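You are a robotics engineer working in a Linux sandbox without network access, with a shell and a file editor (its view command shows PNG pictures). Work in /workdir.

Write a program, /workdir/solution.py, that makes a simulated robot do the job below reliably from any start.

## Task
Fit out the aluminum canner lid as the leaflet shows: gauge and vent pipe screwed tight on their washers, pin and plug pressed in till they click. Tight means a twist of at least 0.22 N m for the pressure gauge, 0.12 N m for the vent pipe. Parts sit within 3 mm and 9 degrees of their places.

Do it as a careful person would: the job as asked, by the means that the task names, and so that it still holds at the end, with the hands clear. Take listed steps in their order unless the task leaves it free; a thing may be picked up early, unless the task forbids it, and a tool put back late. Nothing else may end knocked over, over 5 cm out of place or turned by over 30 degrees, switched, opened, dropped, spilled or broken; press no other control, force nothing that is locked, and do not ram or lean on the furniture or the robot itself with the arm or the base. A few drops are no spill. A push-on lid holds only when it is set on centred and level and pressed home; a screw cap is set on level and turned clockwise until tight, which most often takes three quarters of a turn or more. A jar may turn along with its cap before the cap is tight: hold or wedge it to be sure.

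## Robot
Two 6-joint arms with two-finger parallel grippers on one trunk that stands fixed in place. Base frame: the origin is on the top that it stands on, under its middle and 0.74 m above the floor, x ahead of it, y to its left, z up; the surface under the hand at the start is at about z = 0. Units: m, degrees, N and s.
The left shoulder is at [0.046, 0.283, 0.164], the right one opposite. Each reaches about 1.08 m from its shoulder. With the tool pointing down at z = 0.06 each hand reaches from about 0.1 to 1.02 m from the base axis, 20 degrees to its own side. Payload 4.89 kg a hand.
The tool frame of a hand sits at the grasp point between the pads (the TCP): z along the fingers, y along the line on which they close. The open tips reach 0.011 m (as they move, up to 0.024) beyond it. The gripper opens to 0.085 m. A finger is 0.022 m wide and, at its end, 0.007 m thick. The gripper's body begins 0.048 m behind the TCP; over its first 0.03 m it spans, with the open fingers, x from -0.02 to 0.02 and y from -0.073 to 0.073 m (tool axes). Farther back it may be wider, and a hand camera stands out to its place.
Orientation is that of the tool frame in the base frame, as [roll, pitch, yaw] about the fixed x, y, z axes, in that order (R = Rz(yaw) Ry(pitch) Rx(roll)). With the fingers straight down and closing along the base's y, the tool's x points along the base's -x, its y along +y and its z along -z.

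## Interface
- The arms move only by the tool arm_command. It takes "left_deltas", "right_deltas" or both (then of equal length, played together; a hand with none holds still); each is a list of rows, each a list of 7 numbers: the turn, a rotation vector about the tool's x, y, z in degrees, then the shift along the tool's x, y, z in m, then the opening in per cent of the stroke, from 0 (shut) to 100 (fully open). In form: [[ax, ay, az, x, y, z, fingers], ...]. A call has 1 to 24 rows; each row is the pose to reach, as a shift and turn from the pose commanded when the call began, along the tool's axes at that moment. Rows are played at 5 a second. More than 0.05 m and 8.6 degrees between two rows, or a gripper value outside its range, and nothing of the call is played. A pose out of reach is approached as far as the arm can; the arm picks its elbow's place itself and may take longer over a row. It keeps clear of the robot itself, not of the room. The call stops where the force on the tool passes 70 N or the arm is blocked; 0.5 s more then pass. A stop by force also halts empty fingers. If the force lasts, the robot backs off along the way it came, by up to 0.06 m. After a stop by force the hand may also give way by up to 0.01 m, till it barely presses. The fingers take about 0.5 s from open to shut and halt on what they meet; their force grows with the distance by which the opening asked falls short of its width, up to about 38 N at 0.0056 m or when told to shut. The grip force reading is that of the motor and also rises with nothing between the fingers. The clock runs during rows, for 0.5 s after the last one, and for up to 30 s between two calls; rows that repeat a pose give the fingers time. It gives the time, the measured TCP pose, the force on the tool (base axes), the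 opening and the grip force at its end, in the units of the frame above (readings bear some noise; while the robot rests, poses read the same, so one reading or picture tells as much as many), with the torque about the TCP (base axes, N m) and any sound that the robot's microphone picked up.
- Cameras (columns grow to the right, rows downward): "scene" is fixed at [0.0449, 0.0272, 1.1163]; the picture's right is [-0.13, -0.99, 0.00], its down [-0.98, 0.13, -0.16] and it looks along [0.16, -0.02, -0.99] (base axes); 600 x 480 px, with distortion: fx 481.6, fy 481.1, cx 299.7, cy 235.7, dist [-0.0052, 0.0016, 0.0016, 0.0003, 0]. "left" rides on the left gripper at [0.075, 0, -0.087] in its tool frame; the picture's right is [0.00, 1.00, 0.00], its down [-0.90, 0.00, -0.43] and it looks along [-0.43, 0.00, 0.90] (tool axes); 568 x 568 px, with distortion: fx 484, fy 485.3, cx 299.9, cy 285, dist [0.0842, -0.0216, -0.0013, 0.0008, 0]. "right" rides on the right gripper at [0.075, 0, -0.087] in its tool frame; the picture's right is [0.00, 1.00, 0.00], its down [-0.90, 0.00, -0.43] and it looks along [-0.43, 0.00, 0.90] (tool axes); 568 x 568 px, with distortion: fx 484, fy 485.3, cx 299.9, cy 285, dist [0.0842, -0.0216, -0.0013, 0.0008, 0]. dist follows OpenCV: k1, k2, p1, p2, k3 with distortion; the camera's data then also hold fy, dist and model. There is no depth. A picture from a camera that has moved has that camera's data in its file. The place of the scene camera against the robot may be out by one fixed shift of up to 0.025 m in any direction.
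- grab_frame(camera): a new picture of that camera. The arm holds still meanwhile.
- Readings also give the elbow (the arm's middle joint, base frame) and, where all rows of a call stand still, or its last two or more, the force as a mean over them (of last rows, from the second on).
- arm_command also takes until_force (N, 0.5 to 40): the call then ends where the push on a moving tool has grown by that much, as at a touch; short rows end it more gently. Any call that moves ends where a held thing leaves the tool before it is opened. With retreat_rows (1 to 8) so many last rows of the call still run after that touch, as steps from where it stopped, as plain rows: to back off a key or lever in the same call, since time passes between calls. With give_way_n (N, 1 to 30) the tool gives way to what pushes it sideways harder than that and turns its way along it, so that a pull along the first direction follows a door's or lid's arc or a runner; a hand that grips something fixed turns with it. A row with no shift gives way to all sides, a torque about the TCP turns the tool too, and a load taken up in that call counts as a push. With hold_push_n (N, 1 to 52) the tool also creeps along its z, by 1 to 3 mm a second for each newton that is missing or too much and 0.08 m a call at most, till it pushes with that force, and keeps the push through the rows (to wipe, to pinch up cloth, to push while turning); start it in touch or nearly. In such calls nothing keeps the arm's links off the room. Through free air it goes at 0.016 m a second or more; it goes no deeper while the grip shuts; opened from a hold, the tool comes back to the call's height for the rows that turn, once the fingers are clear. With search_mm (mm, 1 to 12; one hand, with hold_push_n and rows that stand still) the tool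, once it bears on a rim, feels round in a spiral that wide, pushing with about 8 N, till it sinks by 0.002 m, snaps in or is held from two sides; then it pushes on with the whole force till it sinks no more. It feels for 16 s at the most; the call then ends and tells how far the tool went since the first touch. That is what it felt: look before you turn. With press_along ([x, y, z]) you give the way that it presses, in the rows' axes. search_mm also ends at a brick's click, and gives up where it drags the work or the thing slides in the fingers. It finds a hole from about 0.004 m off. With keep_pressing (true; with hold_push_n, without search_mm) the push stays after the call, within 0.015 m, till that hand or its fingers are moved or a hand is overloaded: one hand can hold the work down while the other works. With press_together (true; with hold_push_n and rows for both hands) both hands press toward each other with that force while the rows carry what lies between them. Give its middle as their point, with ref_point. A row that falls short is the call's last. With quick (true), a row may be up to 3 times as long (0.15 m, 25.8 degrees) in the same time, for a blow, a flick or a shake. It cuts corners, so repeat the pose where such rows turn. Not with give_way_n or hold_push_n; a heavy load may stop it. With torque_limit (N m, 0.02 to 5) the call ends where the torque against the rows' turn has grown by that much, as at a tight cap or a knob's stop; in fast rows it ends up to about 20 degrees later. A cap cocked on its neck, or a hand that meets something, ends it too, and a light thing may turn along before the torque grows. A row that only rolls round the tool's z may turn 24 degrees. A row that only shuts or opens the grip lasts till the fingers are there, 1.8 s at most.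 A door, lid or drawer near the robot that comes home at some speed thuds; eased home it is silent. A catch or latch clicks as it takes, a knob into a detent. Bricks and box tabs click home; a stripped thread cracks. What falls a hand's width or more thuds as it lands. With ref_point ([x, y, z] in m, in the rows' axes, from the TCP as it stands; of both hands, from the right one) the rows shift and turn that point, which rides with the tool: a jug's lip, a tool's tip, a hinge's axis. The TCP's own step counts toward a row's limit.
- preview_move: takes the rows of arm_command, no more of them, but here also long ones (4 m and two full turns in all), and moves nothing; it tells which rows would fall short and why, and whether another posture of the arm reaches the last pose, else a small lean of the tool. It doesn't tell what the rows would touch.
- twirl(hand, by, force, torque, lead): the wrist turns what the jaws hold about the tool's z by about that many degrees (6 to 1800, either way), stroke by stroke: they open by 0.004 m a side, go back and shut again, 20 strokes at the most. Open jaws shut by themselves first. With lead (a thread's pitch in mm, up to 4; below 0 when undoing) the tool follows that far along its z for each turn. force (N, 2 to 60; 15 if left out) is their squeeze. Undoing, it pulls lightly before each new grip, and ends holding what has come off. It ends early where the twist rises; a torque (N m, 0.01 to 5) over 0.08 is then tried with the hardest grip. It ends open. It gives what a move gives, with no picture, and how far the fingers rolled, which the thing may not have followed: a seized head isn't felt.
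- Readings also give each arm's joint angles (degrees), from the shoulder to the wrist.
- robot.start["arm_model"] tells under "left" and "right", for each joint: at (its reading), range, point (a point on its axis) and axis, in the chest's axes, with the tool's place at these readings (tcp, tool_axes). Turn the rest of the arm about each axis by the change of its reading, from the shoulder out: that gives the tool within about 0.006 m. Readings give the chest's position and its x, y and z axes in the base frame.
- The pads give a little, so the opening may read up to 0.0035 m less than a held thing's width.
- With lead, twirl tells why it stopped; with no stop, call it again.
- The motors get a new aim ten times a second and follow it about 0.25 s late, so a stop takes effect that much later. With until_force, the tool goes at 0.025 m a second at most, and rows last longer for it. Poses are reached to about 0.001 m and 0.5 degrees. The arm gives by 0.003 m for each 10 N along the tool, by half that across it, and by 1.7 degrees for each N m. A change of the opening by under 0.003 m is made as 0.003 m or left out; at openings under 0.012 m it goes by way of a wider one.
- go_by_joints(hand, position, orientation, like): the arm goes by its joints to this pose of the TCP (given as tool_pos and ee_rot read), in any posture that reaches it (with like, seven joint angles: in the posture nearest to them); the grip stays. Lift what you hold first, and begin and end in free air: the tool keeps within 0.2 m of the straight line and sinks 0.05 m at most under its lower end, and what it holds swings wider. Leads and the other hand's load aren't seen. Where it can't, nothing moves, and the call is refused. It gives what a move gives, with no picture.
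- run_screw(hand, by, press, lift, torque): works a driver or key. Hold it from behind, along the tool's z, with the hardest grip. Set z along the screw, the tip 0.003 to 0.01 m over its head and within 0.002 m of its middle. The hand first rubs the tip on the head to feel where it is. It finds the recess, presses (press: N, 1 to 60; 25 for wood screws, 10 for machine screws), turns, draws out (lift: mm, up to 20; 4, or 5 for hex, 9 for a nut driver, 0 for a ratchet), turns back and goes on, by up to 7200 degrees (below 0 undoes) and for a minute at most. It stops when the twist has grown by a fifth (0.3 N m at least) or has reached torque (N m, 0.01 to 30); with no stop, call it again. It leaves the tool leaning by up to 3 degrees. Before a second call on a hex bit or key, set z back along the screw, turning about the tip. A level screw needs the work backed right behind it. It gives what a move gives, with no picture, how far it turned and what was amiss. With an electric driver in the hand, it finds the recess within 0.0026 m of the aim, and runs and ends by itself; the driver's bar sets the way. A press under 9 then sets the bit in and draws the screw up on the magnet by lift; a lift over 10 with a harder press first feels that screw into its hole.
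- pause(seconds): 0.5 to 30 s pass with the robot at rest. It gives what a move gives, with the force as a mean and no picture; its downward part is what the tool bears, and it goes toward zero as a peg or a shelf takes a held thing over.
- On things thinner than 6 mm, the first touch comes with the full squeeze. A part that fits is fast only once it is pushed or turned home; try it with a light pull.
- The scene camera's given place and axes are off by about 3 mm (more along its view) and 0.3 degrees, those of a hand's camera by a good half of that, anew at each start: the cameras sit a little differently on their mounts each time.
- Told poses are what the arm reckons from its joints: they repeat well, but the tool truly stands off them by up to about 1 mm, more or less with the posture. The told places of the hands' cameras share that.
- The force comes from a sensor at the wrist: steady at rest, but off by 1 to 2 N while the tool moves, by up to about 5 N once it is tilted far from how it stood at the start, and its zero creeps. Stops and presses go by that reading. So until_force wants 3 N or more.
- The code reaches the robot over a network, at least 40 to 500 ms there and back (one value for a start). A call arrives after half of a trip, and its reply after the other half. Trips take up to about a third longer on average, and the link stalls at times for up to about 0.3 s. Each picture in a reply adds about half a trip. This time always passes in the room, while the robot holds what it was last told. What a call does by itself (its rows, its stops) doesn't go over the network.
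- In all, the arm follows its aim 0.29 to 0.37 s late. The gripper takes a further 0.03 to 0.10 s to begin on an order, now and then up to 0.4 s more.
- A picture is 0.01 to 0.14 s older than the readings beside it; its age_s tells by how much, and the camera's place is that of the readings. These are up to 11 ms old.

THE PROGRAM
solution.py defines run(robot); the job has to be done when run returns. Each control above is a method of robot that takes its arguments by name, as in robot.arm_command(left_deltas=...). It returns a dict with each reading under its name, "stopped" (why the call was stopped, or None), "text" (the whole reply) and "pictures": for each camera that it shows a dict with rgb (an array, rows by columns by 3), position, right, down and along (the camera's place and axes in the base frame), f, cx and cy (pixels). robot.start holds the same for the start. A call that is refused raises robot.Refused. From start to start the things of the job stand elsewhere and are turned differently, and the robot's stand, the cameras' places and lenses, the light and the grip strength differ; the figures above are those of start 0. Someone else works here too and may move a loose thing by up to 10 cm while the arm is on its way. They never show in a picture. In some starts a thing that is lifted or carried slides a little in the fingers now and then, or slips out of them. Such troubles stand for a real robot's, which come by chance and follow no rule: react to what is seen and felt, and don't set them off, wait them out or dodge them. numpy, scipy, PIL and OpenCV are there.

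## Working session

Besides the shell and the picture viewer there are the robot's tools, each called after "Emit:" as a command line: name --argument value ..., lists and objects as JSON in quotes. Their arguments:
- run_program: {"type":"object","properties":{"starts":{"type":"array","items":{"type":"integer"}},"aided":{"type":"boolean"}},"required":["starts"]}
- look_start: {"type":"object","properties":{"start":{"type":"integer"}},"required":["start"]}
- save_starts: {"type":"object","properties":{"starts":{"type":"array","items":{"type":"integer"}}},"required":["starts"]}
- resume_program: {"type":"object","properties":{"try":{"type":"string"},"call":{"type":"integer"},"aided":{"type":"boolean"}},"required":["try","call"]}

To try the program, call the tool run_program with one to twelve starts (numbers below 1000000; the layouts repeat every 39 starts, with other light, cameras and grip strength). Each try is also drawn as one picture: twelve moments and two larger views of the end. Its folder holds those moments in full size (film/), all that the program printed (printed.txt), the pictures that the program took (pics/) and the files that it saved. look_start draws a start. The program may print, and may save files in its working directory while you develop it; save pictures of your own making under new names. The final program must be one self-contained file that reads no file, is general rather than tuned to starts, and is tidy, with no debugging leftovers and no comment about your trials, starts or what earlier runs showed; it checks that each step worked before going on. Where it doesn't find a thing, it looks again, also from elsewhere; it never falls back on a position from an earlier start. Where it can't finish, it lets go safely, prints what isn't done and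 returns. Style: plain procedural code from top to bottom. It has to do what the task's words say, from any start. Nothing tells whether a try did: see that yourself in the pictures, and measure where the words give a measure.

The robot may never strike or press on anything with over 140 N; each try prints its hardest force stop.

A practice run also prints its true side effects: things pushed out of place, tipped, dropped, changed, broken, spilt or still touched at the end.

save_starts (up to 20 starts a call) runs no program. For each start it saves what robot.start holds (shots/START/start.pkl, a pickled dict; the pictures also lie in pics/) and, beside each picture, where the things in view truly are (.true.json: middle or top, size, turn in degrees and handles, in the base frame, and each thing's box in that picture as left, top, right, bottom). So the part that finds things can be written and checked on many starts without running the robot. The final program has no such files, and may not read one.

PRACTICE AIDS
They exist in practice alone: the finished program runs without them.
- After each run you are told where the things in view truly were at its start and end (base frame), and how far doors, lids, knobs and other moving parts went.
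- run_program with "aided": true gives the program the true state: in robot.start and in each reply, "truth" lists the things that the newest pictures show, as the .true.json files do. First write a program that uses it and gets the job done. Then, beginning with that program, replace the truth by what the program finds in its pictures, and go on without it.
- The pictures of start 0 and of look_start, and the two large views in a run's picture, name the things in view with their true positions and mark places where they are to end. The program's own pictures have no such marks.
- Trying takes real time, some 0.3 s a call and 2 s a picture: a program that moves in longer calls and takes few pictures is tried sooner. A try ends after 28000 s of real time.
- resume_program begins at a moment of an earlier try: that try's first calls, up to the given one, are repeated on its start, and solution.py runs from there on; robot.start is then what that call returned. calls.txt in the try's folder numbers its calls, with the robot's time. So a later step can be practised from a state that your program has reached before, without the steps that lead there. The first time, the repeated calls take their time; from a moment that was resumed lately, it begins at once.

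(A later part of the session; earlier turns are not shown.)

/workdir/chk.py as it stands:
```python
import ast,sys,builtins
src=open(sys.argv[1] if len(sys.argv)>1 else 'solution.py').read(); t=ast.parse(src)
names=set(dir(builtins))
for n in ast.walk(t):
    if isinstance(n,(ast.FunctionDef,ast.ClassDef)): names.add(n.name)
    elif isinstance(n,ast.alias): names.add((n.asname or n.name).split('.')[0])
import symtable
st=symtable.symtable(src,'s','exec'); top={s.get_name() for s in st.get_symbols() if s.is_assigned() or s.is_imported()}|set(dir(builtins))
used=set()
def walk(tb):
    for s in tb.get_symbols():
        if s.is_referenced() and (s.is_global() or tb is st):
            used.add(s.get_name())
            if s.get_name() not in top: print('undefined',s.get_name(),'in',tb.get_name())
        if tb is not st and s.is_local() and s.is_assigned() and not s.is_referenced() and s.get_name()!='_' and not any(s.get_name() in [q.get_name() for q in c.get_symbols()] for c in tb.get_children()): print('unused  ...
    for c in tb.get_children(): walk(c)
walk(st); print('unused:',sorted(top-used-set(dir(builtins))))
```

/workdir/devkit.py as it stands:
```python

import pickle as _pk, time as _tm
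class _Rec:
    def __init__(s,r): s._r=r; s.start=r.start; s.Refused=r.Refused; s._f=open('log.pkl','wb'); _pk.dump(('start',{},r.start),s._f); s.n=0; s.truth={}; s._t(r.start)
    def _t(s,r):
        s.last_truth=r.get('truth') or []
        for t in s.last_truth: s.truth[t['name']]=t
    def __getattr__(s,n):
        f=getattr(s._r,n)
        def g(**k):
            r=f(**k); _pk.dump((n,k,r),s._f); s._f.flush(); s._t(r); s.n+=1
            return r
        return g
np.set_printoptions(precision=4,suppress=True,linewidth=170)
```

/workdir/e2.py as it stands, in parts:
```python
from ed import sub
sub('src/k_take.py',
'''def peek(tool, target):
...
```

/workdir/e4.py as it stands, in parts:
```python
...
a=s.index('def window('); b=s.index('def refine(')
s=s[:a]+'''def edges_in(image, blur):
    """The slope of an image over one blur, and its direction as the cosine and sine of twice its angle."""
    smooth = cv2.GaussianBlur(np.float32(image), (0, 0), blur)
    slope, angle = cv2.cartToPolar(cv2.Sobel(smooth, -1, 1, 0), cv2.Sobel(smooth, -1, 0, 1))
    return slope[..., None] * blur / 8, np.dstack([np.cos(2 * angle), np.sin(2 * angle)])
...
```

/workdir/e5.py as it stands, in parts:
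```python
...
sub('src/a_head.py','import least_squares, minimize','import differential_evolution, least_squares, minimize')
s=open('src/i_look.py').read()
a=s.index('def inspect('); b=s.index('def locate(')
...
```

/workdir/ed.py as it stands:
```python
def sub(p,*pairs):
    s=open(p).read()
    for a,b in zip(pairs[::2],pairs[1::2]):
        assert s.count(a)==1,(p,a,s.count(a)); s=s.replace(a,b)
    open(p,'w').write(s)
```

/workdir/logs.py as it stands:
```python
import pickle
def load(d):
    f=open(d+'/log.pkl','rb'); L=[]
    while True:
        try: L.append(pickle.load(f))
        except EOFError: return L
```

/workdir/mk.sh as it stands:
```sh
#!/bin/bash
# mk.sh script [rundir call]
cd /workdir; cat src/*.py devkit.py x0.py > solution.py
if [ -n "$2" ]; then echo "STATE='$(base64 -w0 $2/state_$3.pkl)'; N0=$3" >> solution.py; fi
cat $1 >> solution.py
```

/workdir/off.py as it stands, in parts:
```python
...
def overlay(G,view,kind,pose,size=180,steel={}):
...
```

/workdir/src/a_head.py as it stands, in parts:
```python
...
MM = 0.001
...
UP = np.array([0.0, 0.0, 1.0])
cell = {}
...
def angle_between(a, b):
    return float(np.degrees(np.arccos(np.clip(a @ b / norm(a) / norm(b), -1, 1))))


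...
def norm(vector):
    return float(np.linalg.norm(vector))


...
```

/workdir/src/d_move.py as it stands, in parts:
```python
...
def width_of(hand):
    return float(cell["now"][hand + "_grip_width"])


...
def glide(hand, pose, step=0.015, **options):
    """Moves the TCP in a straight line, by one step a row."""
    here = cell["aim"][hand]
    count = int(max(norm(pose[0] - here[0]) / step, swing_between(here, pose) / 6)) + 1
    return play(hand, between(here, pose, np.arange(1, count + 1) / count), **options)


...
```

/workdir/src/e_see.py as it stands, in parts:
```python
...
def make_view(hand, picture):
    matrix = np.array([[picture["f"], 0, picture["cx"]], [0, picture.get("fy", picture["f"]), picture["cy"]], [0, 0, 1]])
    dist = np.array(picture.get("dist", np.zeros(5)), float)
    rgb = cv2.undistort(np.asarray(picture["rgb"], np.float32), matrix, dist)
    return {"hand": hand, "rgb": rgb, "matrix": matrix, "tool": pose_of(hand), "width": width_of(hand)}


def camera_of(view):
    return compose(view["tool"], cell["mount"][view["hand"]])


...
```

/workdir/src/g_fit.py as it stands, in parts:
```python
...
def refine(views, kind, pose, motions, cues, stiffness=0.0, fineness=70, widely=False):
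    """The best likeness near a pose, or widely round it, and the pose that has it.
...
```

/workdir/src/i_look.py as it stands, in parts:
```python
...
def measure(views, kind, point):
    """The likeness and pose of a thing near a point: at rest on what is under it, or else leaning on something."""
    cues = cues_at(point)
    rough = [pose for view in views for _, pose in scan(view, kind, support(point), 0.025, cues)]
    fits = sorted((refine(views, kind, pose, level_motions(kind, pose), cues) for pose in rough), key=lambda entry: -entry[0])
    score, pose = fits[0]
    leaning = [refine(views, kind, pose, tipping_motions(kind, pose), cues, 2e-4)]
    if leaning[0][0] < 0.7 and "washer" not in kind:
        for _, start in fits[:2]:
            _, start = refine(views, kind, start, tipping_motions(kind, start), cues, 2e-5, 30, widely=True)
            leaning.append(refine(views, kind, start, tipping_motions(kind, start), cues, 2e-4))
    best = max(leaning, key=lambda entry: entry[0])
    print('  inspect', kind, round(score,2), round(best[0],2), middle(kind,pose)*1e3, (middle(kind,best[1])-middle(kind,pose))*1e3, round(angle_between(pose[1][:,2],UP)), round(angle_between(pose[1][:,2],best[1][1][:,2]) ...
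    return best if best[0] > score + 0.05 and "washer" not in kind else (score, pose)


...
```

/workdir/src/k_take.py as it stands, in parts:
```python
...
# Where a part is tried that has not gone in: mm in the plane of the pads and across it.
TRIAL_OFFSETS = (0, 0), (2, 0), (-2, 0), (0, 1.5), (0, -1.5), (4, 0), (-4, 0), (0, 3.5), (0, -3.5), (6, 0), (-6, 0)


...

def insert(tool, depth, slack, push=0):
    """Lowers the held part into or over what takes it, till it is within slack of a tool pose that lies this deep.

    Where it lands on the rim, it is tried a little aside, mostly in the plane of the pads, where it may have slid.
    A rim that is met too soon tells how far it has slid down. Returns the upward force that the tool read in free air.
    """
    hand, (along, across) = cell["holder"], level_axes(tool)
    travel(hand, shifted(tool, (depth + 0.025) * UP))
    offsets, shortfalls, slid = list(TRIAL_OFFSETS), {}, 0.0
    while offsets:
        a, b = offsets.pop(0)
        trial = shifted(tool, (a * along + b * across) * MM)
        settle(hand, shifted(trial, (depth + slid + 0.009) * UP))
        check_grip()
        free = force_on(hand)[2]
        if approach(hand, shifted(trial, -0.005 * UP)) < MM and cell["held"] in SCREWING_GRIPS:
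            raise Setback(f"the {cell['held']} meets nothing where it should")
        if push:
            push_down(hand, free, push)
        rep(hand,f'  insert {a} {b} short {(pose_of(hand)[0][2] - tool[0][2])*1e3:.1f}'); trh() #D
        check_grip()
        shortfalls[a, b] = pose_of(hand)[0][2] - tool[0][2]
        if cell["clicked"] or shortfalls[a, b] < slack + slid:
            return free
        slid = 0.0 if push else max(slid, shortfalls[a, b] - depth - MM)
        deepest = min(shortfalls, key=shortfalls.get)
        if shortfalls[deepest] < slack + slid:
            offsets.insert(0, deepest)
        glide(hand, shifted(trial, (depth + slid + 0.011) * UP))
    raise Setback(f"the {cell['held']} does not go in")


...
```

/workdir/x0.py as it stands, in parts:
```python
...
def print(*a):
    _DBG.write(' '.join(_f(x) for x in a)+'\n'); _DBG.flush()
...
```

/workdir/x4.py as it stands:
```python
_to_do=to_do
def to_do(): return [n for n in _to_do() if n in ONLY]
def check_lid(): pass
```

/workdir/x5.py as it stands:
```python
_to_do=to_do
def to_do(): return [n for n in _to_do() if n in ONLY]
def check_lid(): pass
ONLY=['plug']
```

```bash
cd /workdir; cut -c1-150 runs/036_start2/dbg.txt | head -50; (cat x4.py; echo "ONLY=['regulator','ring 1','ring 2']"; echo "check_lid=_cl" ) > x5.py; sed -i '1i _cl=check_lid' x5.py; ./mk.sh x5.py runs/035_start29 419
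```

```text
===== plug # 78 t 209 wall 4 cpu 1
  survey for plug
  inspect plug 0.75 0.77 [274.8 -132.3 34.0] [0.1 0.0 -0.3] 180 3.2 steel black
      true-belief [0.2 0.3 0.0] tilt 180 180 yaw -61.0 0
  pick plug right 0.92 [-0.4 -0.1 0.0] lean 30 open 0.034 worth 0.75
      true-belief [0.6 0.3 0.0] tilt 180 180 yaw -61.0 0
  at [-0.9  0.7 -0.1] |#32 p [273.9 -121.8 51.9] F [-1.5 -0.3 0.1] Tz 0.1 w 34.0  
  gripped |#33 p [273.8 -121.8 51.9] F [-1.3 -0.2 -0.1] Tz 0.07 w 20.7  
     inhand gripped (tool) [-0.3 0.1 0.1] tilt 180 180 z [24.0 44.0]
     inhand lifted (tool) [-0.2 -0.4 1.0] tilt 180 180 z [84.0 104.0]
  inspect plug 0.84 0.84 [424.2 -449.6 11.0] [-0.1 -0.0 0.0] 90 1.0
      true-belief [-0.2 -0.4 0.0] tilt 90 90 yaw 0.0 180
  pick plug left 0.72 [-0.2 0.9 0.0] lean 20 open 0.034 worth 0.7
      true-belief [0.0 -1.3 0.0] tilt 90 90 yaw 0.0 180
  at [0.4 0.5 0.4] |#51 p [424.7 -429.8 28.4] F [0.1 0.5 -0.2] Tz 0.01 w 34.4  
  gripped |#52 p [424.8 -429.8 28.6] F [0.1 0.2 2.0] Tz -0.01 w 20.7  
     inhand gripped (tool) [-0.7 0.4 0.8] tilt 90 90 z [-4.0 26.0]
     inhand lifted (tool) [-0.3 0.3 1.1] tilt 90 90 z [55.0 85.0]
  peek [0.0 0.0 80.0] 0 steep 20
     inhand peek (tool) [-0.1 0.3 1.0] tilt 0 0 z [101.0 121.0]
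  offset [-0.2 0.6 0.0]
     touch 14.7 push [0.9 -2.4 2.6] moved 1.1
    press |#62 p [278.1 -71.1 59.1] F [-1.2 -2.9 2.8] Tz -0.32 w 21.5  
    press |#63 p [278.1 -71.2 58.1] F [-1.7 -1.3 5.3] Tz -0.34 w 21.5  
    press |#64 p [278.0 -71.3 57.2] F [-1.6 -3.0 8.5] Tz -0.37 w 21.5  
    press |#65 p [278.0 -71.3 56.8] F [-1.6 -3.5 11.8] Tz -0.36 w 21.5  
    press |#66 p [278.0 -71.1 56.0] F [-1.5 -3.1 12.0] Tz -0.36 w 21.5  
    press |#67 p [277.8 -71.4 55.1] F [-1.1 -3.0 16.3] Tz -0.29 w 21.5  
  insert 0 0 short 4.8 |#67 p [277.8 -71.4 55.1] F [-1.1 -3.0 16.3] Tz -0.29 w 21.5  
     inhand  (tool) [0.0 0.0 0.1] tilt 1 1 z [25.0 46.0]
    press |#68 p [277.8 -71.5 54.6] F [-1.4 -2.8 19.6] Tz -0.31 w 21.5  
    press |#69 p [277.9 -71.6 54.2] F [-1.6 -2.8 23.0] Tz -0.31 w 21.5  
    press |#70 p [277.8 -71.9 50.6] F [-1.1 -2.6 16.8] Tz -0.28 w 21.5  {'heard': 'snap'}
     SEATED plug true-belief [-0.4 -0.3 0.0] tilt 1 0 yaw 54.0 -91
===== end # 151 t 404 wall 494 cpu 26
The lid is fitted out.
```

Emit:
resume_program --try "035_start29" --call 419 --aided true

```text
start 29: the program ran to its end; ended at 1495 s after 259 calls; force stops 0; side effects: none; picture: runs/037_start29/film.png
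truly, at the start (base frame, m): aluminum lid middle [0.357, -0.004, 0.016], turned -91.0 degrees; red washer middle [0.335, -0.275, 0.028], turned -94.0 degrees; blue washer middle [0.283, -0.271, 0.028], turned -94.0 degrees; weight regulator middle [0.168, -0.354, 0.024], turned -168.0 degrees; weight ring middle [0.498, 0.245, 0.005], turned 90.0 degrees; weight ring middle [0.3, 0.46, 0.005], turned 73.0 degrees; pressure gauge middle [0.443, 0.313, 0.012], turned -140.0 degrees; vent pipe middle [0.097, 0.13, 0.009], turned -150.0 degrees; lock pin middle [0.44, 0.224, 0.009], turned -111.0 degrees; safety plug middle [0.049, -0.139, 0.01], turned 73.0 degrees; leaflet middle [0.654, 0.064, 0.133], turned -89.0 degrees; fitting block middle [0.29, 0.25, 0.009], turned -90.0 degrees; washer block middle [0.283, -0.271, 0.013], turned -94.0 degrees
truly, at the end (base frame, m): aluminum lid middle [0.356, -0.004, 0.016], turned -91.0 degrees; red washer middle [0.398, -0.004, 0.031], turned -59.0 degrees; weight regulator middle [0.307, -0.003, 0.072], turned -123.0 degrees; weight ring middle [0.307, -0.002, 0.058], turned 43.0 degrees; weight ring middle [0.307, -0.002, 0.068], turned -2.0 degrees; pressure gauge middle [0.397, -0.005, 0.063], turned -90.0 degrees; lock pin middle [0.353, 0.07, 0.03], turned 72.0 degrees; safety plug middle [0.351, -0.078, 0.032], turned 41.0 degrees
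```

```bash
cd /workdir; grep -vE "touch|inhand|true-belief" runs/037_start29/dbg.txt | cut -c1-150 | head -70; grep -E "dragged" -A1 runs/037_start29/dbg.txt | cut -c1-150; ls runs | tail -3
```

```text
===== regulator # 421 t 1022 wall 2 cpu 1
  inspect regulator 0.78 0.83 [266.2 -131.4 14.1] [0.8 -0.8 -0.1] 103 5.4
    press |#12 p [267.3 -132.3 47.9] F [0.2 1.1 3.2] Tz 0.0 w 0.0  
    press |#13 p [267.3 -132.3 47.8] F [-1.1 2.5 8.2] Tz 0.0 w 0.0  
  dragged |#14 p [249.7 -162.2 44.8] F [0.8 1.4 0.1] Tz 0.0 w 0.0  
  inspect regulator 0.79 0.86 [238.6 -168.7 14.1] [0.8 -1.2 -0.8] 103 6.3
  pick regulator left 0.77 [1.3 -1.4 0.0] lean 39 open 0.032 worth 1.02
  at [0.1 0.2 0. ] |#23 p [235.8 -164.0 29.1] F [1.9 0.0 1.2] Tz -0.11 w 31.6  
  gripped |#24 p [235.8 -164.0 29.1] F [1.9 0.0 0.7] Tz -0.09 w 19.6  
  peek [4.9 -19.4 30.0] 20 steep 40
  seen vent 0.29 [0.3 1.8 0.0]
  offset None
  find_lid ['pin', 'plug'] [1.0 0.5 0.0]
  peek [-29.0 -48.5 30.0] 20 steep 25
  seen vent 0.5 [0.3 2.7 0.0]
  offset [0.3 2.7 0.0]
  insert 0 0 short 21.3 |#37 p [313.1 -17.2 95.0] F [-2.6 1.6 1.5] Tz -0.35 w 19.6  
  insert 2 0 short 19.4 |#42 p [313.3 -19.6 93.1] F [-2.5 0.1 -0.4] Tz -0.29 w 19.6  
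  insert -2 0 short 21.3 |#47 p [312.6 -14.6 95.0] F [-2.0 0.9 0.8] Tz -0.27 w 19.6  
  insert 0 1.5 short 21.0 |#52 p [314.8 -16.8 94.7] F [-2.4 1.9 0.5] Tz -0.27 w 19.6  
  insert 0 -1.5 short 21.1 |#57 p [311.4 -17.6 94.8] F [-2.0 1.2 1.4] Tz -0.24 w 19.6  
  insert 4 0 short 17.8 |#62 p [313.8 -20.7 91.5] F [-5.0 0.2 0.8] Tz -0.3 w 19.6  
  insert -4 0 short 21.4 |#67 p [313.0 -13.0 95.1] F [-2.8 1.4 0.8] Tz -0.38 w 19.6  
  insert 0 3.5 short 21.2 |#72 p [316.0 -16.3 94.9] F [-2.7 1.0 0.9] Tz -0.35 w 19.6  
  insert 0 -3.5 short 21.2 |#77 p [309.8 -17.9 94.9] F [-2.5 1.8 0.4] Tz -0.32 w 19.6  
  insert 6 0 short 19.6 |#82 p [315.1 -22.6 93.3] F [-3.3 1.2 0.5] Tz -0.37 w 19.6  
  insert -6 0 short 21.2 |#87 p [311.9 -11.8 94.9] F [-3.2 1.3 0.2] Tz -0.39 w 19.6  
Setback with the regulator: the regulator does not go in.
===== regulator # 508 t 1161 wall 247 cpu 9
Setback with the regulator: the regulator has dropped.
===== regulator # 511 t 1170 wall 262 cpu 10
  find_lid ['pin', 'plug'] [-0.9 -3.6 0.0]
  seen regulator 0.12 [-23.3 -6.9 0.0]
  seen regulator 0.23 [5.8 21.8 0.0]
  seen regulator 0.18 [27.1 -14.9 0.0]
  survey for regulator
  inspect regulator 0.77 0.83 [648.4 -390.2 14.1] [-0.9 0.6 -0.3] 103 6.0
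  pick regulator right 0.87 [-0.2 -0.2 0.0] lean 9 open 0.032 worth 2.99
  at [-0.1  0.2 -0.3] |#132 p [645.9 -388.7 34.1] F [-0.2 0.5 -0.5] Tz 0.02 w 32.0  
  gripped |#133 p [646.0 -388.7 34.2] F [0.0 0.6 -0.6] Tz 0.02 w 19.6  
  inspect regulator 0.78 0.87 [422.7 -424.5 14.1] [0.2 -1.2 -0.4] 103 6.1
  pick regulator left 0.73 [0.0 -1.3 0.0] lean 48 open 0.032 worth 1.16
  at [0.1 0.4 0.4] |#151 p [422.6 -416.6 26.3] F [1.1 -1.3 0.6] Tz -0.09 w 31.6  
  gripped |#152 p [422.6 -416.6 26.4] F [1.4 -1.2 0.5] Tz -0.11 w 19.6  
  peek [55.9 -58.1 30.0] 0 steep 35
  seen vent 0.52 [-1.3 1.8 0.0]
  offset [-1.3 1.8 0.0]
  insert 0 0 short 21.8 |#161 p [309.9 -15.4 98.8] F [-2.3 0.6 -0.4] Tz -0.28 w 19.6  
  insert 2 0 short 20.9 |#166 p [310.6 -16.5 97.9] F [-2.8 0.6 -0.7] Tz -0.37 w 19.6  
  insert -2 0 short 22.0 |#171 p [309.6 -13.2 99.0] F [-2.4 1.1 0.1] Tz -0.28 w 19.6  
  insert 0 1.5 short 21.8 |#176 p [312.0 -14.8 98.8] F [-2.3 1.2 0.5] Tz -0.28 w 19.6  
  insert 0 -1.5 short 21.8 |#181 p [308.8 -16.1 98.8] F [-2.2 1.2 0.5] Tz -0.28 w 19.6  
  insert 4 0 short -0.5 |#188 p [311.7 -18.6 76.5] F [-2.2 4.2 0.6] Tz -0.35 w 19.6  
===== ring 1 # 611 t 1374 wall 551 cpu 22
  inspect ring 0.9 0.9 [498.4 245.1 5.0] [0.1 -0.0 -0.4] 0 1.5
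  pick ring 1 left 0.91 [0.0 0.1 0.0] lean 0 open 0.052 worth 3.42
  at [-0.   0.9  0.2] |#201 p [502.4 246.0 24.2] F [0.3 0.4 0.0] Tz -0.05 w 52.0  
  gripped |#202 p [502.4 246.0 24.2] F [-0.1 0.4 -0.3] Tz -0.05 w 40.0  
  peek [27.9 -28.7 30.0] 0 steep 13
  seen regulator 0.87 [1.7 -1.6 0.0]
  offset [1.7 -1.6 0.0]
  insert 0 0 short 0.0 |#220 p [310.1 -4.7 77.0] F [3.7 -3.3 -1.3] Tz -0.03 w 40.0  
===== ring 2 # 643 t 1427 wall 643 cpu 25
  inspect ring 0.88 0.88 [299.4 460.9 5.0] [0.0 -0.1 -0.0] 0 0.8
  pick ring 2 left 0.92 [-0.1 -0.2 0.0] lean 10 open 0.052 worth 2.62
  at [-0.2  0.2  0.1] |#234 p [296.6 459.6 25.6] F [-0.1 -0.1 0.0] Tz -0.02 w 52.4  
  gripped |#235 p [296.6 459.6 25.6] F [-0.1 -0.2 -0.2] Tz -0.02 w 38.8  
  peek [27.9 -28.7 30.0] 0 steep 8
  seen regulator 0.86 [4.2 -1.6 0.0]
  offset [4.2 -1.6 0.0]
  dragged |#14 p [249.7 -162.2 44.8] F [0.8 1.4 0.1] Tz 0.0 w 0.0  
      true-belief [-20.2 -21.6 -1.0] tilt 104 108 yaw 16.0 -130
035_start9
036_start2
037_start29
```

```bash
cd /workdir; grep -vE "touch" runs/037_start29/dbg.txt | cut -c1-130 | sed -n '8,32p;44,80p'; python3 - <<'E'
import logs,numpy as np
L=logs.load('runs/037_start29')
for i,(n,k,r) in enumerate(L):
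    if n=='grab_frame' and i<165:
        print(i,[(t['name'][:6],np.round(np.array(t['centre'])*1e3).astype(int).tolist()) for t in r['truth'] if t['name'] in('vent pipe','aluminum lid')])
E
```

```text
  inspect regulator 0.79 0.86 [238.6 -168.7 14.1] [0.8 -1.2 -0.8] 103 6.3
      true-belief [-1.4 0.9 -0.3] tilt 104 109 yaw 16.0 -146
  pick regulator left 0.77 [1.3 -1.4 0.0] lean 39 open 0.032 worth 1.02
      true-belief [-2.7 2.3 -0.3] tilt 104 109 yaw 16.0 -149
  at [0.1 0.2 0. ] |#23 p [235.8 -164.0 29.1] F [1.9 0.0 1.2] Tz -0.11 w 31.6  
  gripped |#24 p [235.8 -164.0 29.1] F [1.9 0.0 0.7] Tz -0.09 w 19.6  
     inhand gripped (tool) [0.9 -0.0 -0.2] tilt 104 109 z [-19.0 45.0]
     inhand lifted (tool) [0.9 0.2 -0.2] tilt 104 109 z [42.0 105.0]
  peek [4.9 -19.4 30.0] 20 steep 40
     inhand peek (tool) [0.8 -0.3 0.7] tilt 23 20 z [88.0 152.0]
  seen vent 0.29 [0.3 1.8 0.0]
  offset None
  find_lid ['pin', 'plug'] [1.0 0.5 0.0]
  peek [-29.0 -48.5 30.0] 20 steep 25
     inhand peek (tool) [1.8 -0.1 0.6] tilt 18 20 z [78.0 139.0]
  seen vent 0.5 [0.3 2.7 0.0]
  offset [0.3 2.7 0.0]
  insert 0 0 short 21.3 |#37 p [313.1 -17.2 95.0] F [-2.6 1.6 1.5] Tz -0.35 w 19.6  
     inhand  (tool) [1.4 -0.7 0.4] tilt 2 0 z [70.0 119.0]
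  insert 2 0 short 19.4 |#42 p [313.3 -19.6 93.1] F [-2.5 0.1 -0.4] Tz -0.29 w 19.6  
     inhand  (tool) [1.4 0.0 0.6] tilt 2 0 z [68.0 117.0]
  insert -2 0 short 21.3 |#47 p [312.6 -14.6 95.0] F [-2.0 0.9 0.8] Tz -0.27 w 19.6  
     inhand  (tool) [1.5 -0.1 0.6] tilt 2 0 z [70.0 119.0]
  insert 0 1.5 short 21.0 |#52 p [314.8 -16.8 94.7] F [-2.4 1.9 0.5] Tz -0.27 w 19.6  
     inhand  (tool) [1.9 -0.3 0.8] tilt 2 0 z [70.0 119.0]
     inhand  (tool) [1.1 0.2 0.6] tilt 2 0 z [69.0 118.0]
  insert -6 0 short 21.2 |#87 p [311.9 -11.8 94.9] F [-3.2 1.3 0.2] Tz -0.39 w 19.6  
     inhand  (tool) [1.7 -0.3 0.8] tilt 2 0 z [70.0 119.0]
Setback with the regulator: the regulator does not go in.
===== regulator # 508 t 1161 wall 247 cpu 9
Setback with the regulator: the regulator has dropped.
===== regulator # 511 t 1170 wall 262 cpu 10
  find_lid ['pin', 'plug'] [-0.9 -3.6 0.0]
  seen regulator 0.12 [-23.3 -6.9 0.0]
  seen regulator 0.23 [5.8 21.8 0.0]
  seen regulator 0.18 [27.1 -14.9 0.0]
  survey for regulator
  inspect regulator 0.77 0.83 [648.4 -390.2 14.1] [-0.9 0.6 -0.3] 103 6.0
      true-belief [0.4 -0.4 0.1] tilt 105 109 yaw 49.0 66
  pick regulator right 0.87 [-0.2 -0.2 0.0] lean 9 open 0.032 worth 2.99
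      true-belief [0.6 -0.2 0.1] tilt 105 109 yaw 49.0 68
  at [-0.1  0.2 -0.3] |#132 p [645.9 -388.7 34.1] F [-0.2 0.5 -0.5] Tz 0.02 w 32.0  
  gripped |#133 p [646.0 -388.7 34.2] F [0.0 0.6 -0.6] Tz 0.02 w 19.6  
     inhand gripped (tool) [-0.5 0.5 0.5] tilt 104 109 z [-18.0 45.0]
     inhand lifted (tool) [-0.4 0.2 0.2] tilt 104 109 z [42.0 106.0]
  inspect regulator 0.78 0.87 [422.7 -424.5 14.1] [0.2 -1.2 -0.4] 103 6.1
      true-belief [0.1 0.8 -0.7] tilt 104 108 yaw 169.0 -178
  pick regulator left 0.73 [0.0 -1.3 0.0] lean 48 open 0.032 worth 1.16
      true-belief [0.1 2.1 -0.7] tilt 104 108 yaw 169.0 -179
  at [0.1 0.4 0.4] |#151 p [422.6 -416.6 26.3] F [1.1 -1.3 0.6] Tz -0.09 w 31.6  
  gripped |#152 p [422.6 -416.6 26.4] F [1.4 -1.2 0.5] Tz -0.11 w 19.6  
     inhand gripped (tool) [1.1 -0.1 0.5] tilt 104 108 z [-19.0 45.0]
     inhand lifted (tool) [1.3 0.4 0.4] tilt 104 108 z [41.0 105.0]
  peek [55.9 -58.1 30.0] 0 steep 35
     inhand peek (tool) [0.8 -0.4 1.0] tilt 4 0 z [89.0 140.0]
  seen vent 0.52 [-1.3 1.8 0.0]
  offset [-1.3 1.8 0.0]
  insert 0 0 short 21.8 |#161 p [309.9 -15.4 98.8] F [-2.3 0.6 -0.4] Tz -0.28 w 19.6  
     inhand  (tool) [0.7 -0.2 0.2] tilt 5 1 z [69.0 121.0]
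  insert 2 0 short 20.9 |#166 p [310.6 -16.5 97.9] F [-2.8 0.6 -0.7] Tz -0.37 w 19.6  
     inhand  (tool) [0.7 -0.0 0.2] tilt 5 0 z [68.0 120.0]
  insert -2 0 short 22.0 |#171 p [309.6 -13.2 99.0] F [-2.4 1.1 0.1] Tz -0.28 w 19.6  
1 [('alumin', [356, -4, 16]), ('vent p', [308, -3, 46])]
4 [('alumin', [356, -4, 16]), ('vent p', [308, -3, 46])]
6 [('alumin', [356, -4, 16]), ('vent p', [308, -3, 46])]
17 [('alumin', [356, -4, 16]), ('vent p', [308, -3, 46])]
19 [('alumin', [356, -4, 16]), ('vent p', [308, -3, 46])]
21 [('alumin', [356, -4, 16]), ('vent p', [308, -3, 46])]
28 [('alumin', [356, -4, 16]), ('vent p', [308, -3, 46])]
30 [('alumin', [356, -4, 16]), ('vent p', [308, -3, 46])]
32 [('alumin', [356, -4, 16]), ('vent p', [308, -3, 46])]
94 [('alumin', [356, -4, 16]), ('vent p', [308, -3, 46])]
96 [('alumin', [356, -4, 16]), ('vent p', [308, -3, 46])]
98 [('alumin', [356, -4, 16]), ('vent p', [308, -3, 46])]
100 [('alumin', [356, -4, 16]), ('vent p', [308, -3, 46])]
102 [('alumin', [356, -4, 16]), ('vent p', [308, -3, 46])]
105 [('alumin', [356, -4, 16]), ('vent p', [308, -3, 46])]
107 [('alumin', [356, -4, 16]), ('vent p', [308, -3, 46])]
109 [('alumin', [356, -4, 16]), ('vent p', [308, -3, 46])]
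111 [('alumin', [356, -4, 16]), ('vent p', [308, -3, 46])]
117 [('alumin', [356, -4, 16]), ('vent p', [308, -3, 46])]
119 [('alumin', [356, -4, 16]), ('vent p', [308, -3, 46])]
121 [('alumin', [356, -4, 16]), ('vent p', [308, -3, 46])]
123 [('alumin', [356, -4, 16]), ('vent p', [308, -3, 46])]
126 [('alumin', [356, -4, 16]), ('vent p', [308, -3, 46])]
128 [('alumin', [356, -4, 16]), ('vent p', [308, -3, 46])]
130 [('alumin', [356, -4, 16]), ('vent p', [308, -3, 46])]
141 [('alumin', [356, -4, 16]), ('vent p', [308, -3, 46])]
143 [('alumin', [356, -4, 16]), ('vent p', [308, -3, 46])]
149 [('alumin', [356, -4, 16]), ('vent p', [308, -3, 46])]
156 [('alumin', [356, -4, 16]), ('vent p', [308, -3, 46])]
```

```bash
cd /workdir; cat > t50.py <<'E'
"""collects the peek views for the regulator and rings with the truth"""
import off,numpy as np,cv2,pickle,glob,logs,re
G=off.load(); globals().update({k:v for k,v in G.items() if not k.startswith('__')})
C=[]
for d in sorted(glob.glob('runs/03[2457]_*')):
    L=logs.load(d); S=sorted(glob.glob(d+'/state_*'),key=lambda f:int(f.split('_')[-1][:-4]))
    st=pickle.load(open(S[-1],'rb'))
    for f in sorted(glob.glob(d+'/d*_seated.png')):
        i=int(f.split('/')[-1][1:].split('_')[0]); n,k,r=L[i]
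        if n!='grab_frame': continue
        cell['now']=[x for a,_,x in L[:i] if a!='grab_frame'][-1]; h=k['camera']
        T={t['name']:t for t in r['truth']}; w=width_of(h)
        if 'vent pipe' in T and abs(T['vent pipe']['centre'][2]-0.046)<0.002 and 0.018<w<0.021 and 'aluminum lid' in T:
            v=make_view(h,r['pictures'][h]); C.append({'run':d[5:],'i':i,'view':v,'T':T,'mount':st['mount'],'tint':st['tint']})
pickle.dump(C,open('vcases.pkl','wb')); print(len(C))
E
python3 t50.py; cat > t51.py <<'E'
import off,numpy as np,cv2,pickle,sys
G=off.load(); globals().update({k:v for k,v in G.items() if not k.startswith('__')})
C=pickle.load(open('vcases.pkl','rb')); ims=[]; E=[]
cues=eval(sys.argv[1])
for c in C:
    cell['mount']=c['mount']; cell['tint']=c['tint']; v=c['view']
    T=np.r_[c['T']['vent pipe']['centre'][:2],0.033]
    s,p=refine([v],'seated vent',(T+[0.0015,-0.001,0],np.eye(3)),np.eye(6)[:2],cues)
    ray=(camera_of(v)[0]-T); u=ray[:2]/norm(ray[:2]); e=(p[0]-T)[:2]*1e3
    E.append((round(angle_between(ray,UP)),round(s,2),round(e@u,1),round(e@[-u[1],u[0]],1)))
    ims.append(off.overlay(G,v,'seated vent',p,steel=cues))
print(sorted(E)); print('rms',np.sqrt(np.mean(np.array(E)[:,2:]**2,axis=0)))
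ims=[ims[i] for i in np.argsort([e[0] for e in E])][::-1][:24]
ims+=[0*ims[0]]*(-len(ims)%8); cv2.imwrite('v/a.png',np.vstack([np.hstack(ims[i:i+8]) for i in range(0,len(ims),8)]))
E
python3 t51.py "{'steel':'edges'}" | sed 's/np.float64//g'; python3 t51.py "{'steel':None}" | sed 's/np.float64//g'
```

```text
29
[(13, 0.7, (0.4), (0.0)), (16, 0.7, (0.2), (0.7)), (17, 0.68, (-0.4), (0.1)), (17, 0.69, (0.1), (-0.4)), (17, 0.7, (0.1), (0.4)), (17, 0.71, (-0.4), (0.0)), (17, 0.71, (1.4), (0.5)), (17, 0.72, (-0.9), (-0.7)), (17, 0.72, (-0.0), (-0.8)), (17, 0.73, (-0.1), (-0.8)), (17, 0.73, (0.3), (-0.5)), (17, 0.75, (1.0), (-0.0)), (18, 0.7, (-0.2), (-1.0)), (18, 0.7, (0.4), (-0.2)), (18, 0.71, (0.8), (0.1)), (18, 0.72, (-0.4), (-0.2)), (18, 0.72, (-0.1), (0.2)), (18, 0.73, (-1.0), (-0.6)), (18, 0.73, (-0.1), (0.0)), (18, 0.73, (0.5), (-0.4)), (18, 0.74, (-0.2), (-0.7)), (22, 0.72, (-0.2), (0.1)), (24, 0.54, (-0.2), (-0.0)), (34, 0.44, (-2.3), (-0.8)), (34, 0.52, (0.9), (0.9)), (34, 0.54, (-0.7), (-0.7)), (34, 0.59, (0.7), (-0.5)), (37, 0.42, (-1.7), (1.0)), (39, 0.39, (-0.3), (-0.6))]
rms [0.76 0.55]
[(13, 0.57, (-0.5), (0.2)), (16, 0.57, (-1.1), (1.0)), (17, 0.53, (-0.2), (0.2)), (17, 0.54, (0.4), (-0.6)), (17, 0.55, (-0.4), (0.1)), (17, 0.55, (-0.1), (-0.2)), (17, 0.56, (-1.2), (-0.6)), (17, 0.56, (-0.5), (-0.4)), (17, 0.56, (0.1), (-0.3)), (17, 0.56, (0.3), (-0.6)), (17, 0.56, (1.1), (0.3)), (17, 0.58, (0.7), (-0.4)), (18, 0.53, (-0.3), (-0.7)), (18, 0.54, (-0.0), (0.2)), (18, 0.55, (-0.7), (-0.1)), (18, 0.55, (-0.6), (-0.4)), (18, 0.55, (-0.1), (0.3)), (18, 0.55, (0.2), (-0.3)), (18, 0.56, (-0.9), (-0.6)), (18, 0.56, (-0.4), (-0.4)), (18, 0.57, (-0.4), (-0.7)), (22, 0.58, (-0.1), (-0.1)), (24, 0.5, (-2.6), (-0.1)), (34, 0.48, (-2.1), (-0.3)), (34, 0.52, (-2.1), (-0.3)),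 (34, 0.56, (0.3), (-0.4)), (34, 0.58, (-0.2), (-0.5)), (37, 0.59, (-0.8), (0.5)), (39, 0.29, (-0.4), (-0.3))]
rms [0.91 0.44]
```

View /workdir/v/a.png

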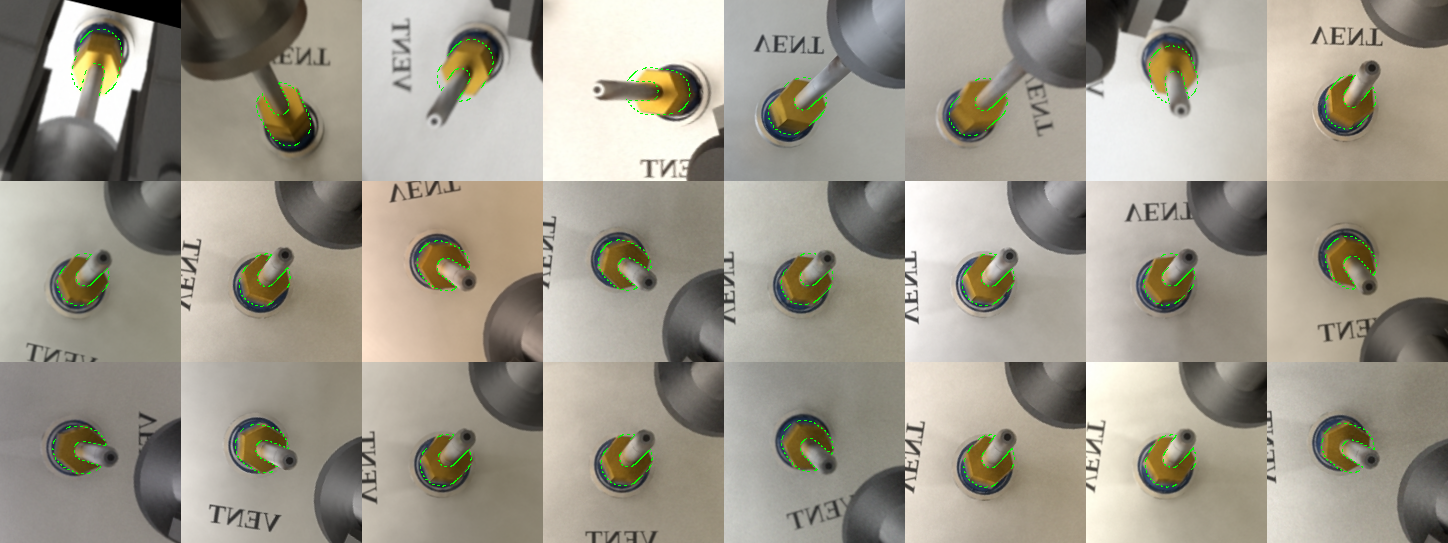

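```bash
cd /workdir; python3 - <<'E'
from ed import sub
sub('src/k_take.py',
'''TRIAL_OFFSETS = (0, 0), (2, 0), (-2, 0), (0, 1.5), (0, -1.5), (4, 0), (-4, 0), (0, 3.5), (0, -3.5), (6, 0), (-6, 0)
''','''TRIAL_OFFSETS = [(2, 0), (-2, 0), (0, 1.5), (0, -1.5), (4, 0), (-4, 0), (0, 3), (0, -3), (6, 0), (-6, 0),
                 (2, 3), (-2, -3), (2, -3), (-2, 3)]
''',
'''def insert(tool, depth, slack, push=0):''','''def next_trial(shortfalls, enough):
    """Where to try next: at the deepest landing if that will do, beside it if it stands out, or else farther out."""
    deepest = min(shortfalls, key=shortfalls.get)
    if shortfalls[deepest] < enough:
        return deepest
    funnel = shortfalls[deepest] < max(shortfalls.values()) - 1.5 * MM
    beside = [(deepest[0] + a, deepest[1] + b) for a, b in TRIAL_OFFSETS[:4] if funnel]
    return next(offset for offset in beside + TRIAL_OFFSETS + [deepest] if offset not in shortfalls or offset is deepest)


def insert(tool, depth, slack, push=0):''',
'''    offsets, shortfalls, slid = list(TRIAL_OFFSETS), {}, 0.0
    while offsets:
        a, b = offsets.pop(0)
''','''    (a, b), shortfalls, slid = (0, 0), {}, 0.0
    for _ in TRIAL_OFFSETS:
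''',
'''        deepest = min(shortfalls, key=shortfalls.get)
        if shortfalls[deepest] < slack + slid:
            offsets.insert(0, deepest)
        glide(''','''        a, b = next_trial(shortfalls, slack + slid)
        glide(''',
'''    return next(offset for offset in beside + TRIAL_OFFSETS + [deepest] if offset not in shortfalls or offset is deepest)
''','''    return next((offset for offset in beside + TRIAL_OFFSETS if offset not in shortfalls), deepest)
''')
sub('src/i_look.py','best[0] > score + 0.05 and','best[0] > score + (0.05 if cues else 0.11) and')
E
cat t39.py; grep -h "  inspect" runs/03[45]_*/dbg.txt | awk '$NF=="colour"' | awk '{k=$2; s=$3; b=$4; if($3=="washer"){next}; d=b-s; if(d>0.05) print k,s,b,$(NF-2),$(NF-1)}' | sort | uniq | tr '\n' ';'
```

```text
import off,numpy as np,cv2,pickle,sys,time,collections
G=off.load(); globals().update({k:v for k,v in G.items() if not k.startswith('__')})
G['print']=lambda *a:None; cv2.setNumThreads(1)
if sys.argv[1]!='auto': G['steel_cue']=lambda p:sys.argv[1]
R=collections.defaultdict(list)
for c in pickle.load(open('icases.pkl','rb')):
    cell.update(copy.deepcopy(c['state'])); t=c['truth']; kind=c['kind']; T=np.array(t['centre'])
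    if kind not in sys.argv[2]: continue
    V=[{**v,'rgb':np.float32(v['rgb'])} for v in c['views']]
    if norm((c['point']-T)[:2])>0.012: continue
    sc,pose=measure(V,kind,c['point']); e=norm(middle(kind,pose)-T)*1e3; dt=abs(angle_between(pose[1][:,2],UP)-t['tilt'])
    dy=abs(wrap(heading(pose[1][:,0])-t['yaw'],90 if kind!='gauge' else 180)) if kind=='gauge' or 45<t['tilt']<135 and kind=='pin' else 0
    R[kind+(' up' if t['tilt']<20 else '')].append((sc,e,dt,dy))
    if e>2.5 or dt>5 or sc<0.6: print('  ',c['run'],c['i'],kind,t['tilt'],f'sc {sc:.2f} e {e:.1f} dt {dt:.0f} dy {dy:.0f}')
for k,v in sorted(R.items()):
    v=np.array(v); print(f"{k:14} n {len(v):3} score min {v[:,0].min():.2f} med {np.median(v[:,0]):.2f} err med {np.median(v[:,1]):.2f} p90 {np.percentile(v[:,1],90):.2f} tilt max {v[:,2].max():.1f} yaw p90 {np.percentile(v[:,3],90):.1f}")
pin 0.66 0.87 90 25.9;pin 0.68 0.84 90 25.4;plug 0.29 0.34 0 68.5;
```

```bash
cd /workdir; ./mk.sh x1.py; python3 chk.py | grep -v "unused local"; cat pe.py | head -30; OMP_NUM_THREADS=1 timeout 500 python3 pe.py 4 14 22 2>&1 | tail -8
```

```text
undefined STATE in dev_state
undefined N0 in dev_state
undefined _T0 in dev_step
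unused: ['TR', '_tm', 'run', 'site']
import off,numpy as np,sys,pickle,time
G=off.load(); globals().update({k:v for k,v in G.items() if not k.startswith('__')})
DB=pickle.load(open('db.pkl','rb')); INV={v:k for k,v in off.NAMES.items()}
def setup(s):
    st=pickle.load(open(f'shots/{s}/start.pkl','rb'))
    class R: start=st
    begin(R); nr=0; T=cell['things']
    for t in DB[s]:
        c=np.array(t['centre']); n=t['name']
        if n=='aluminum lid': cell['lid']=level_pose(c[0],c[1],t['yaw'])
        elif n=='leaflet': T['leaflet']=level_pose(c[0],c[1],t['yaw']+90)
        elif n=='fitting block':
            T['block 1']=level_pose(c[0],c[1],t['yaw']+90); cell['holes']=[('block 1',np.array([x,0,BLOCK_TOP]),0.0115) for x in HX]
        elif n=='washer block': T['block 2']=level_pose(c[0],c[1],t['yaw']+90)
    for t in DB[s]:
        c=np.array(t['centre']); k=INV.get(t['name'])
        if k:
            n=k
            if k=='ring': nr+=1; n=f'ring {nr}'
            tilt=min(RESTS[k],key=lambda a:abs(a-t['tilt'])); z=t['foot_top_z'][0] if 'washer' in k else 0
            T[n]=resting(k,np.r_[c[:2],z],t['yaw']-90*(k=='pin'),tilt)
    note_bars(); cell['last view']={'rgb':np.ones((568,568,3),np.float32),'matrix':np.array([[484,0,290.],[0,484,285],[0,0,1]])}
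HX=(-0.009,0.051)
def lean(t): return round(angle_between(t[1][:,2],-UP))
def plan(name):
    pose=cell['things'][name]; threaded=name in SCREWING_GRIPS
    if threaded and pose[1][2,2]>0.98:
        p=plan_transfer(name,pose,seat_goals(name),screwing=True)
        if p: return 'up'
    goals=socket_goals(name) if threaded else seat_goals(name)
4 pg l0/0 | pn r20/70 | br l0/0 | rr l0/0 | vt r20/70 | ge l30/60 | rr l30/30 | r1 r20/20 | r2 l10/10 7
14 pg l20/20 | pn r20/70 | br l0/0 | rr l0/0 | vt STAGE:l40/40 | ge up | rr l0/0 | r1 r0/0 | r2 r0/0 8
22 pg STAGE:l40/50 | pn STAGE:r0/0 | br l0/0 | rr l0/0 | vt l20/70 | rr l40/40 | r1 l0/0 | r2 r0/0 14
```

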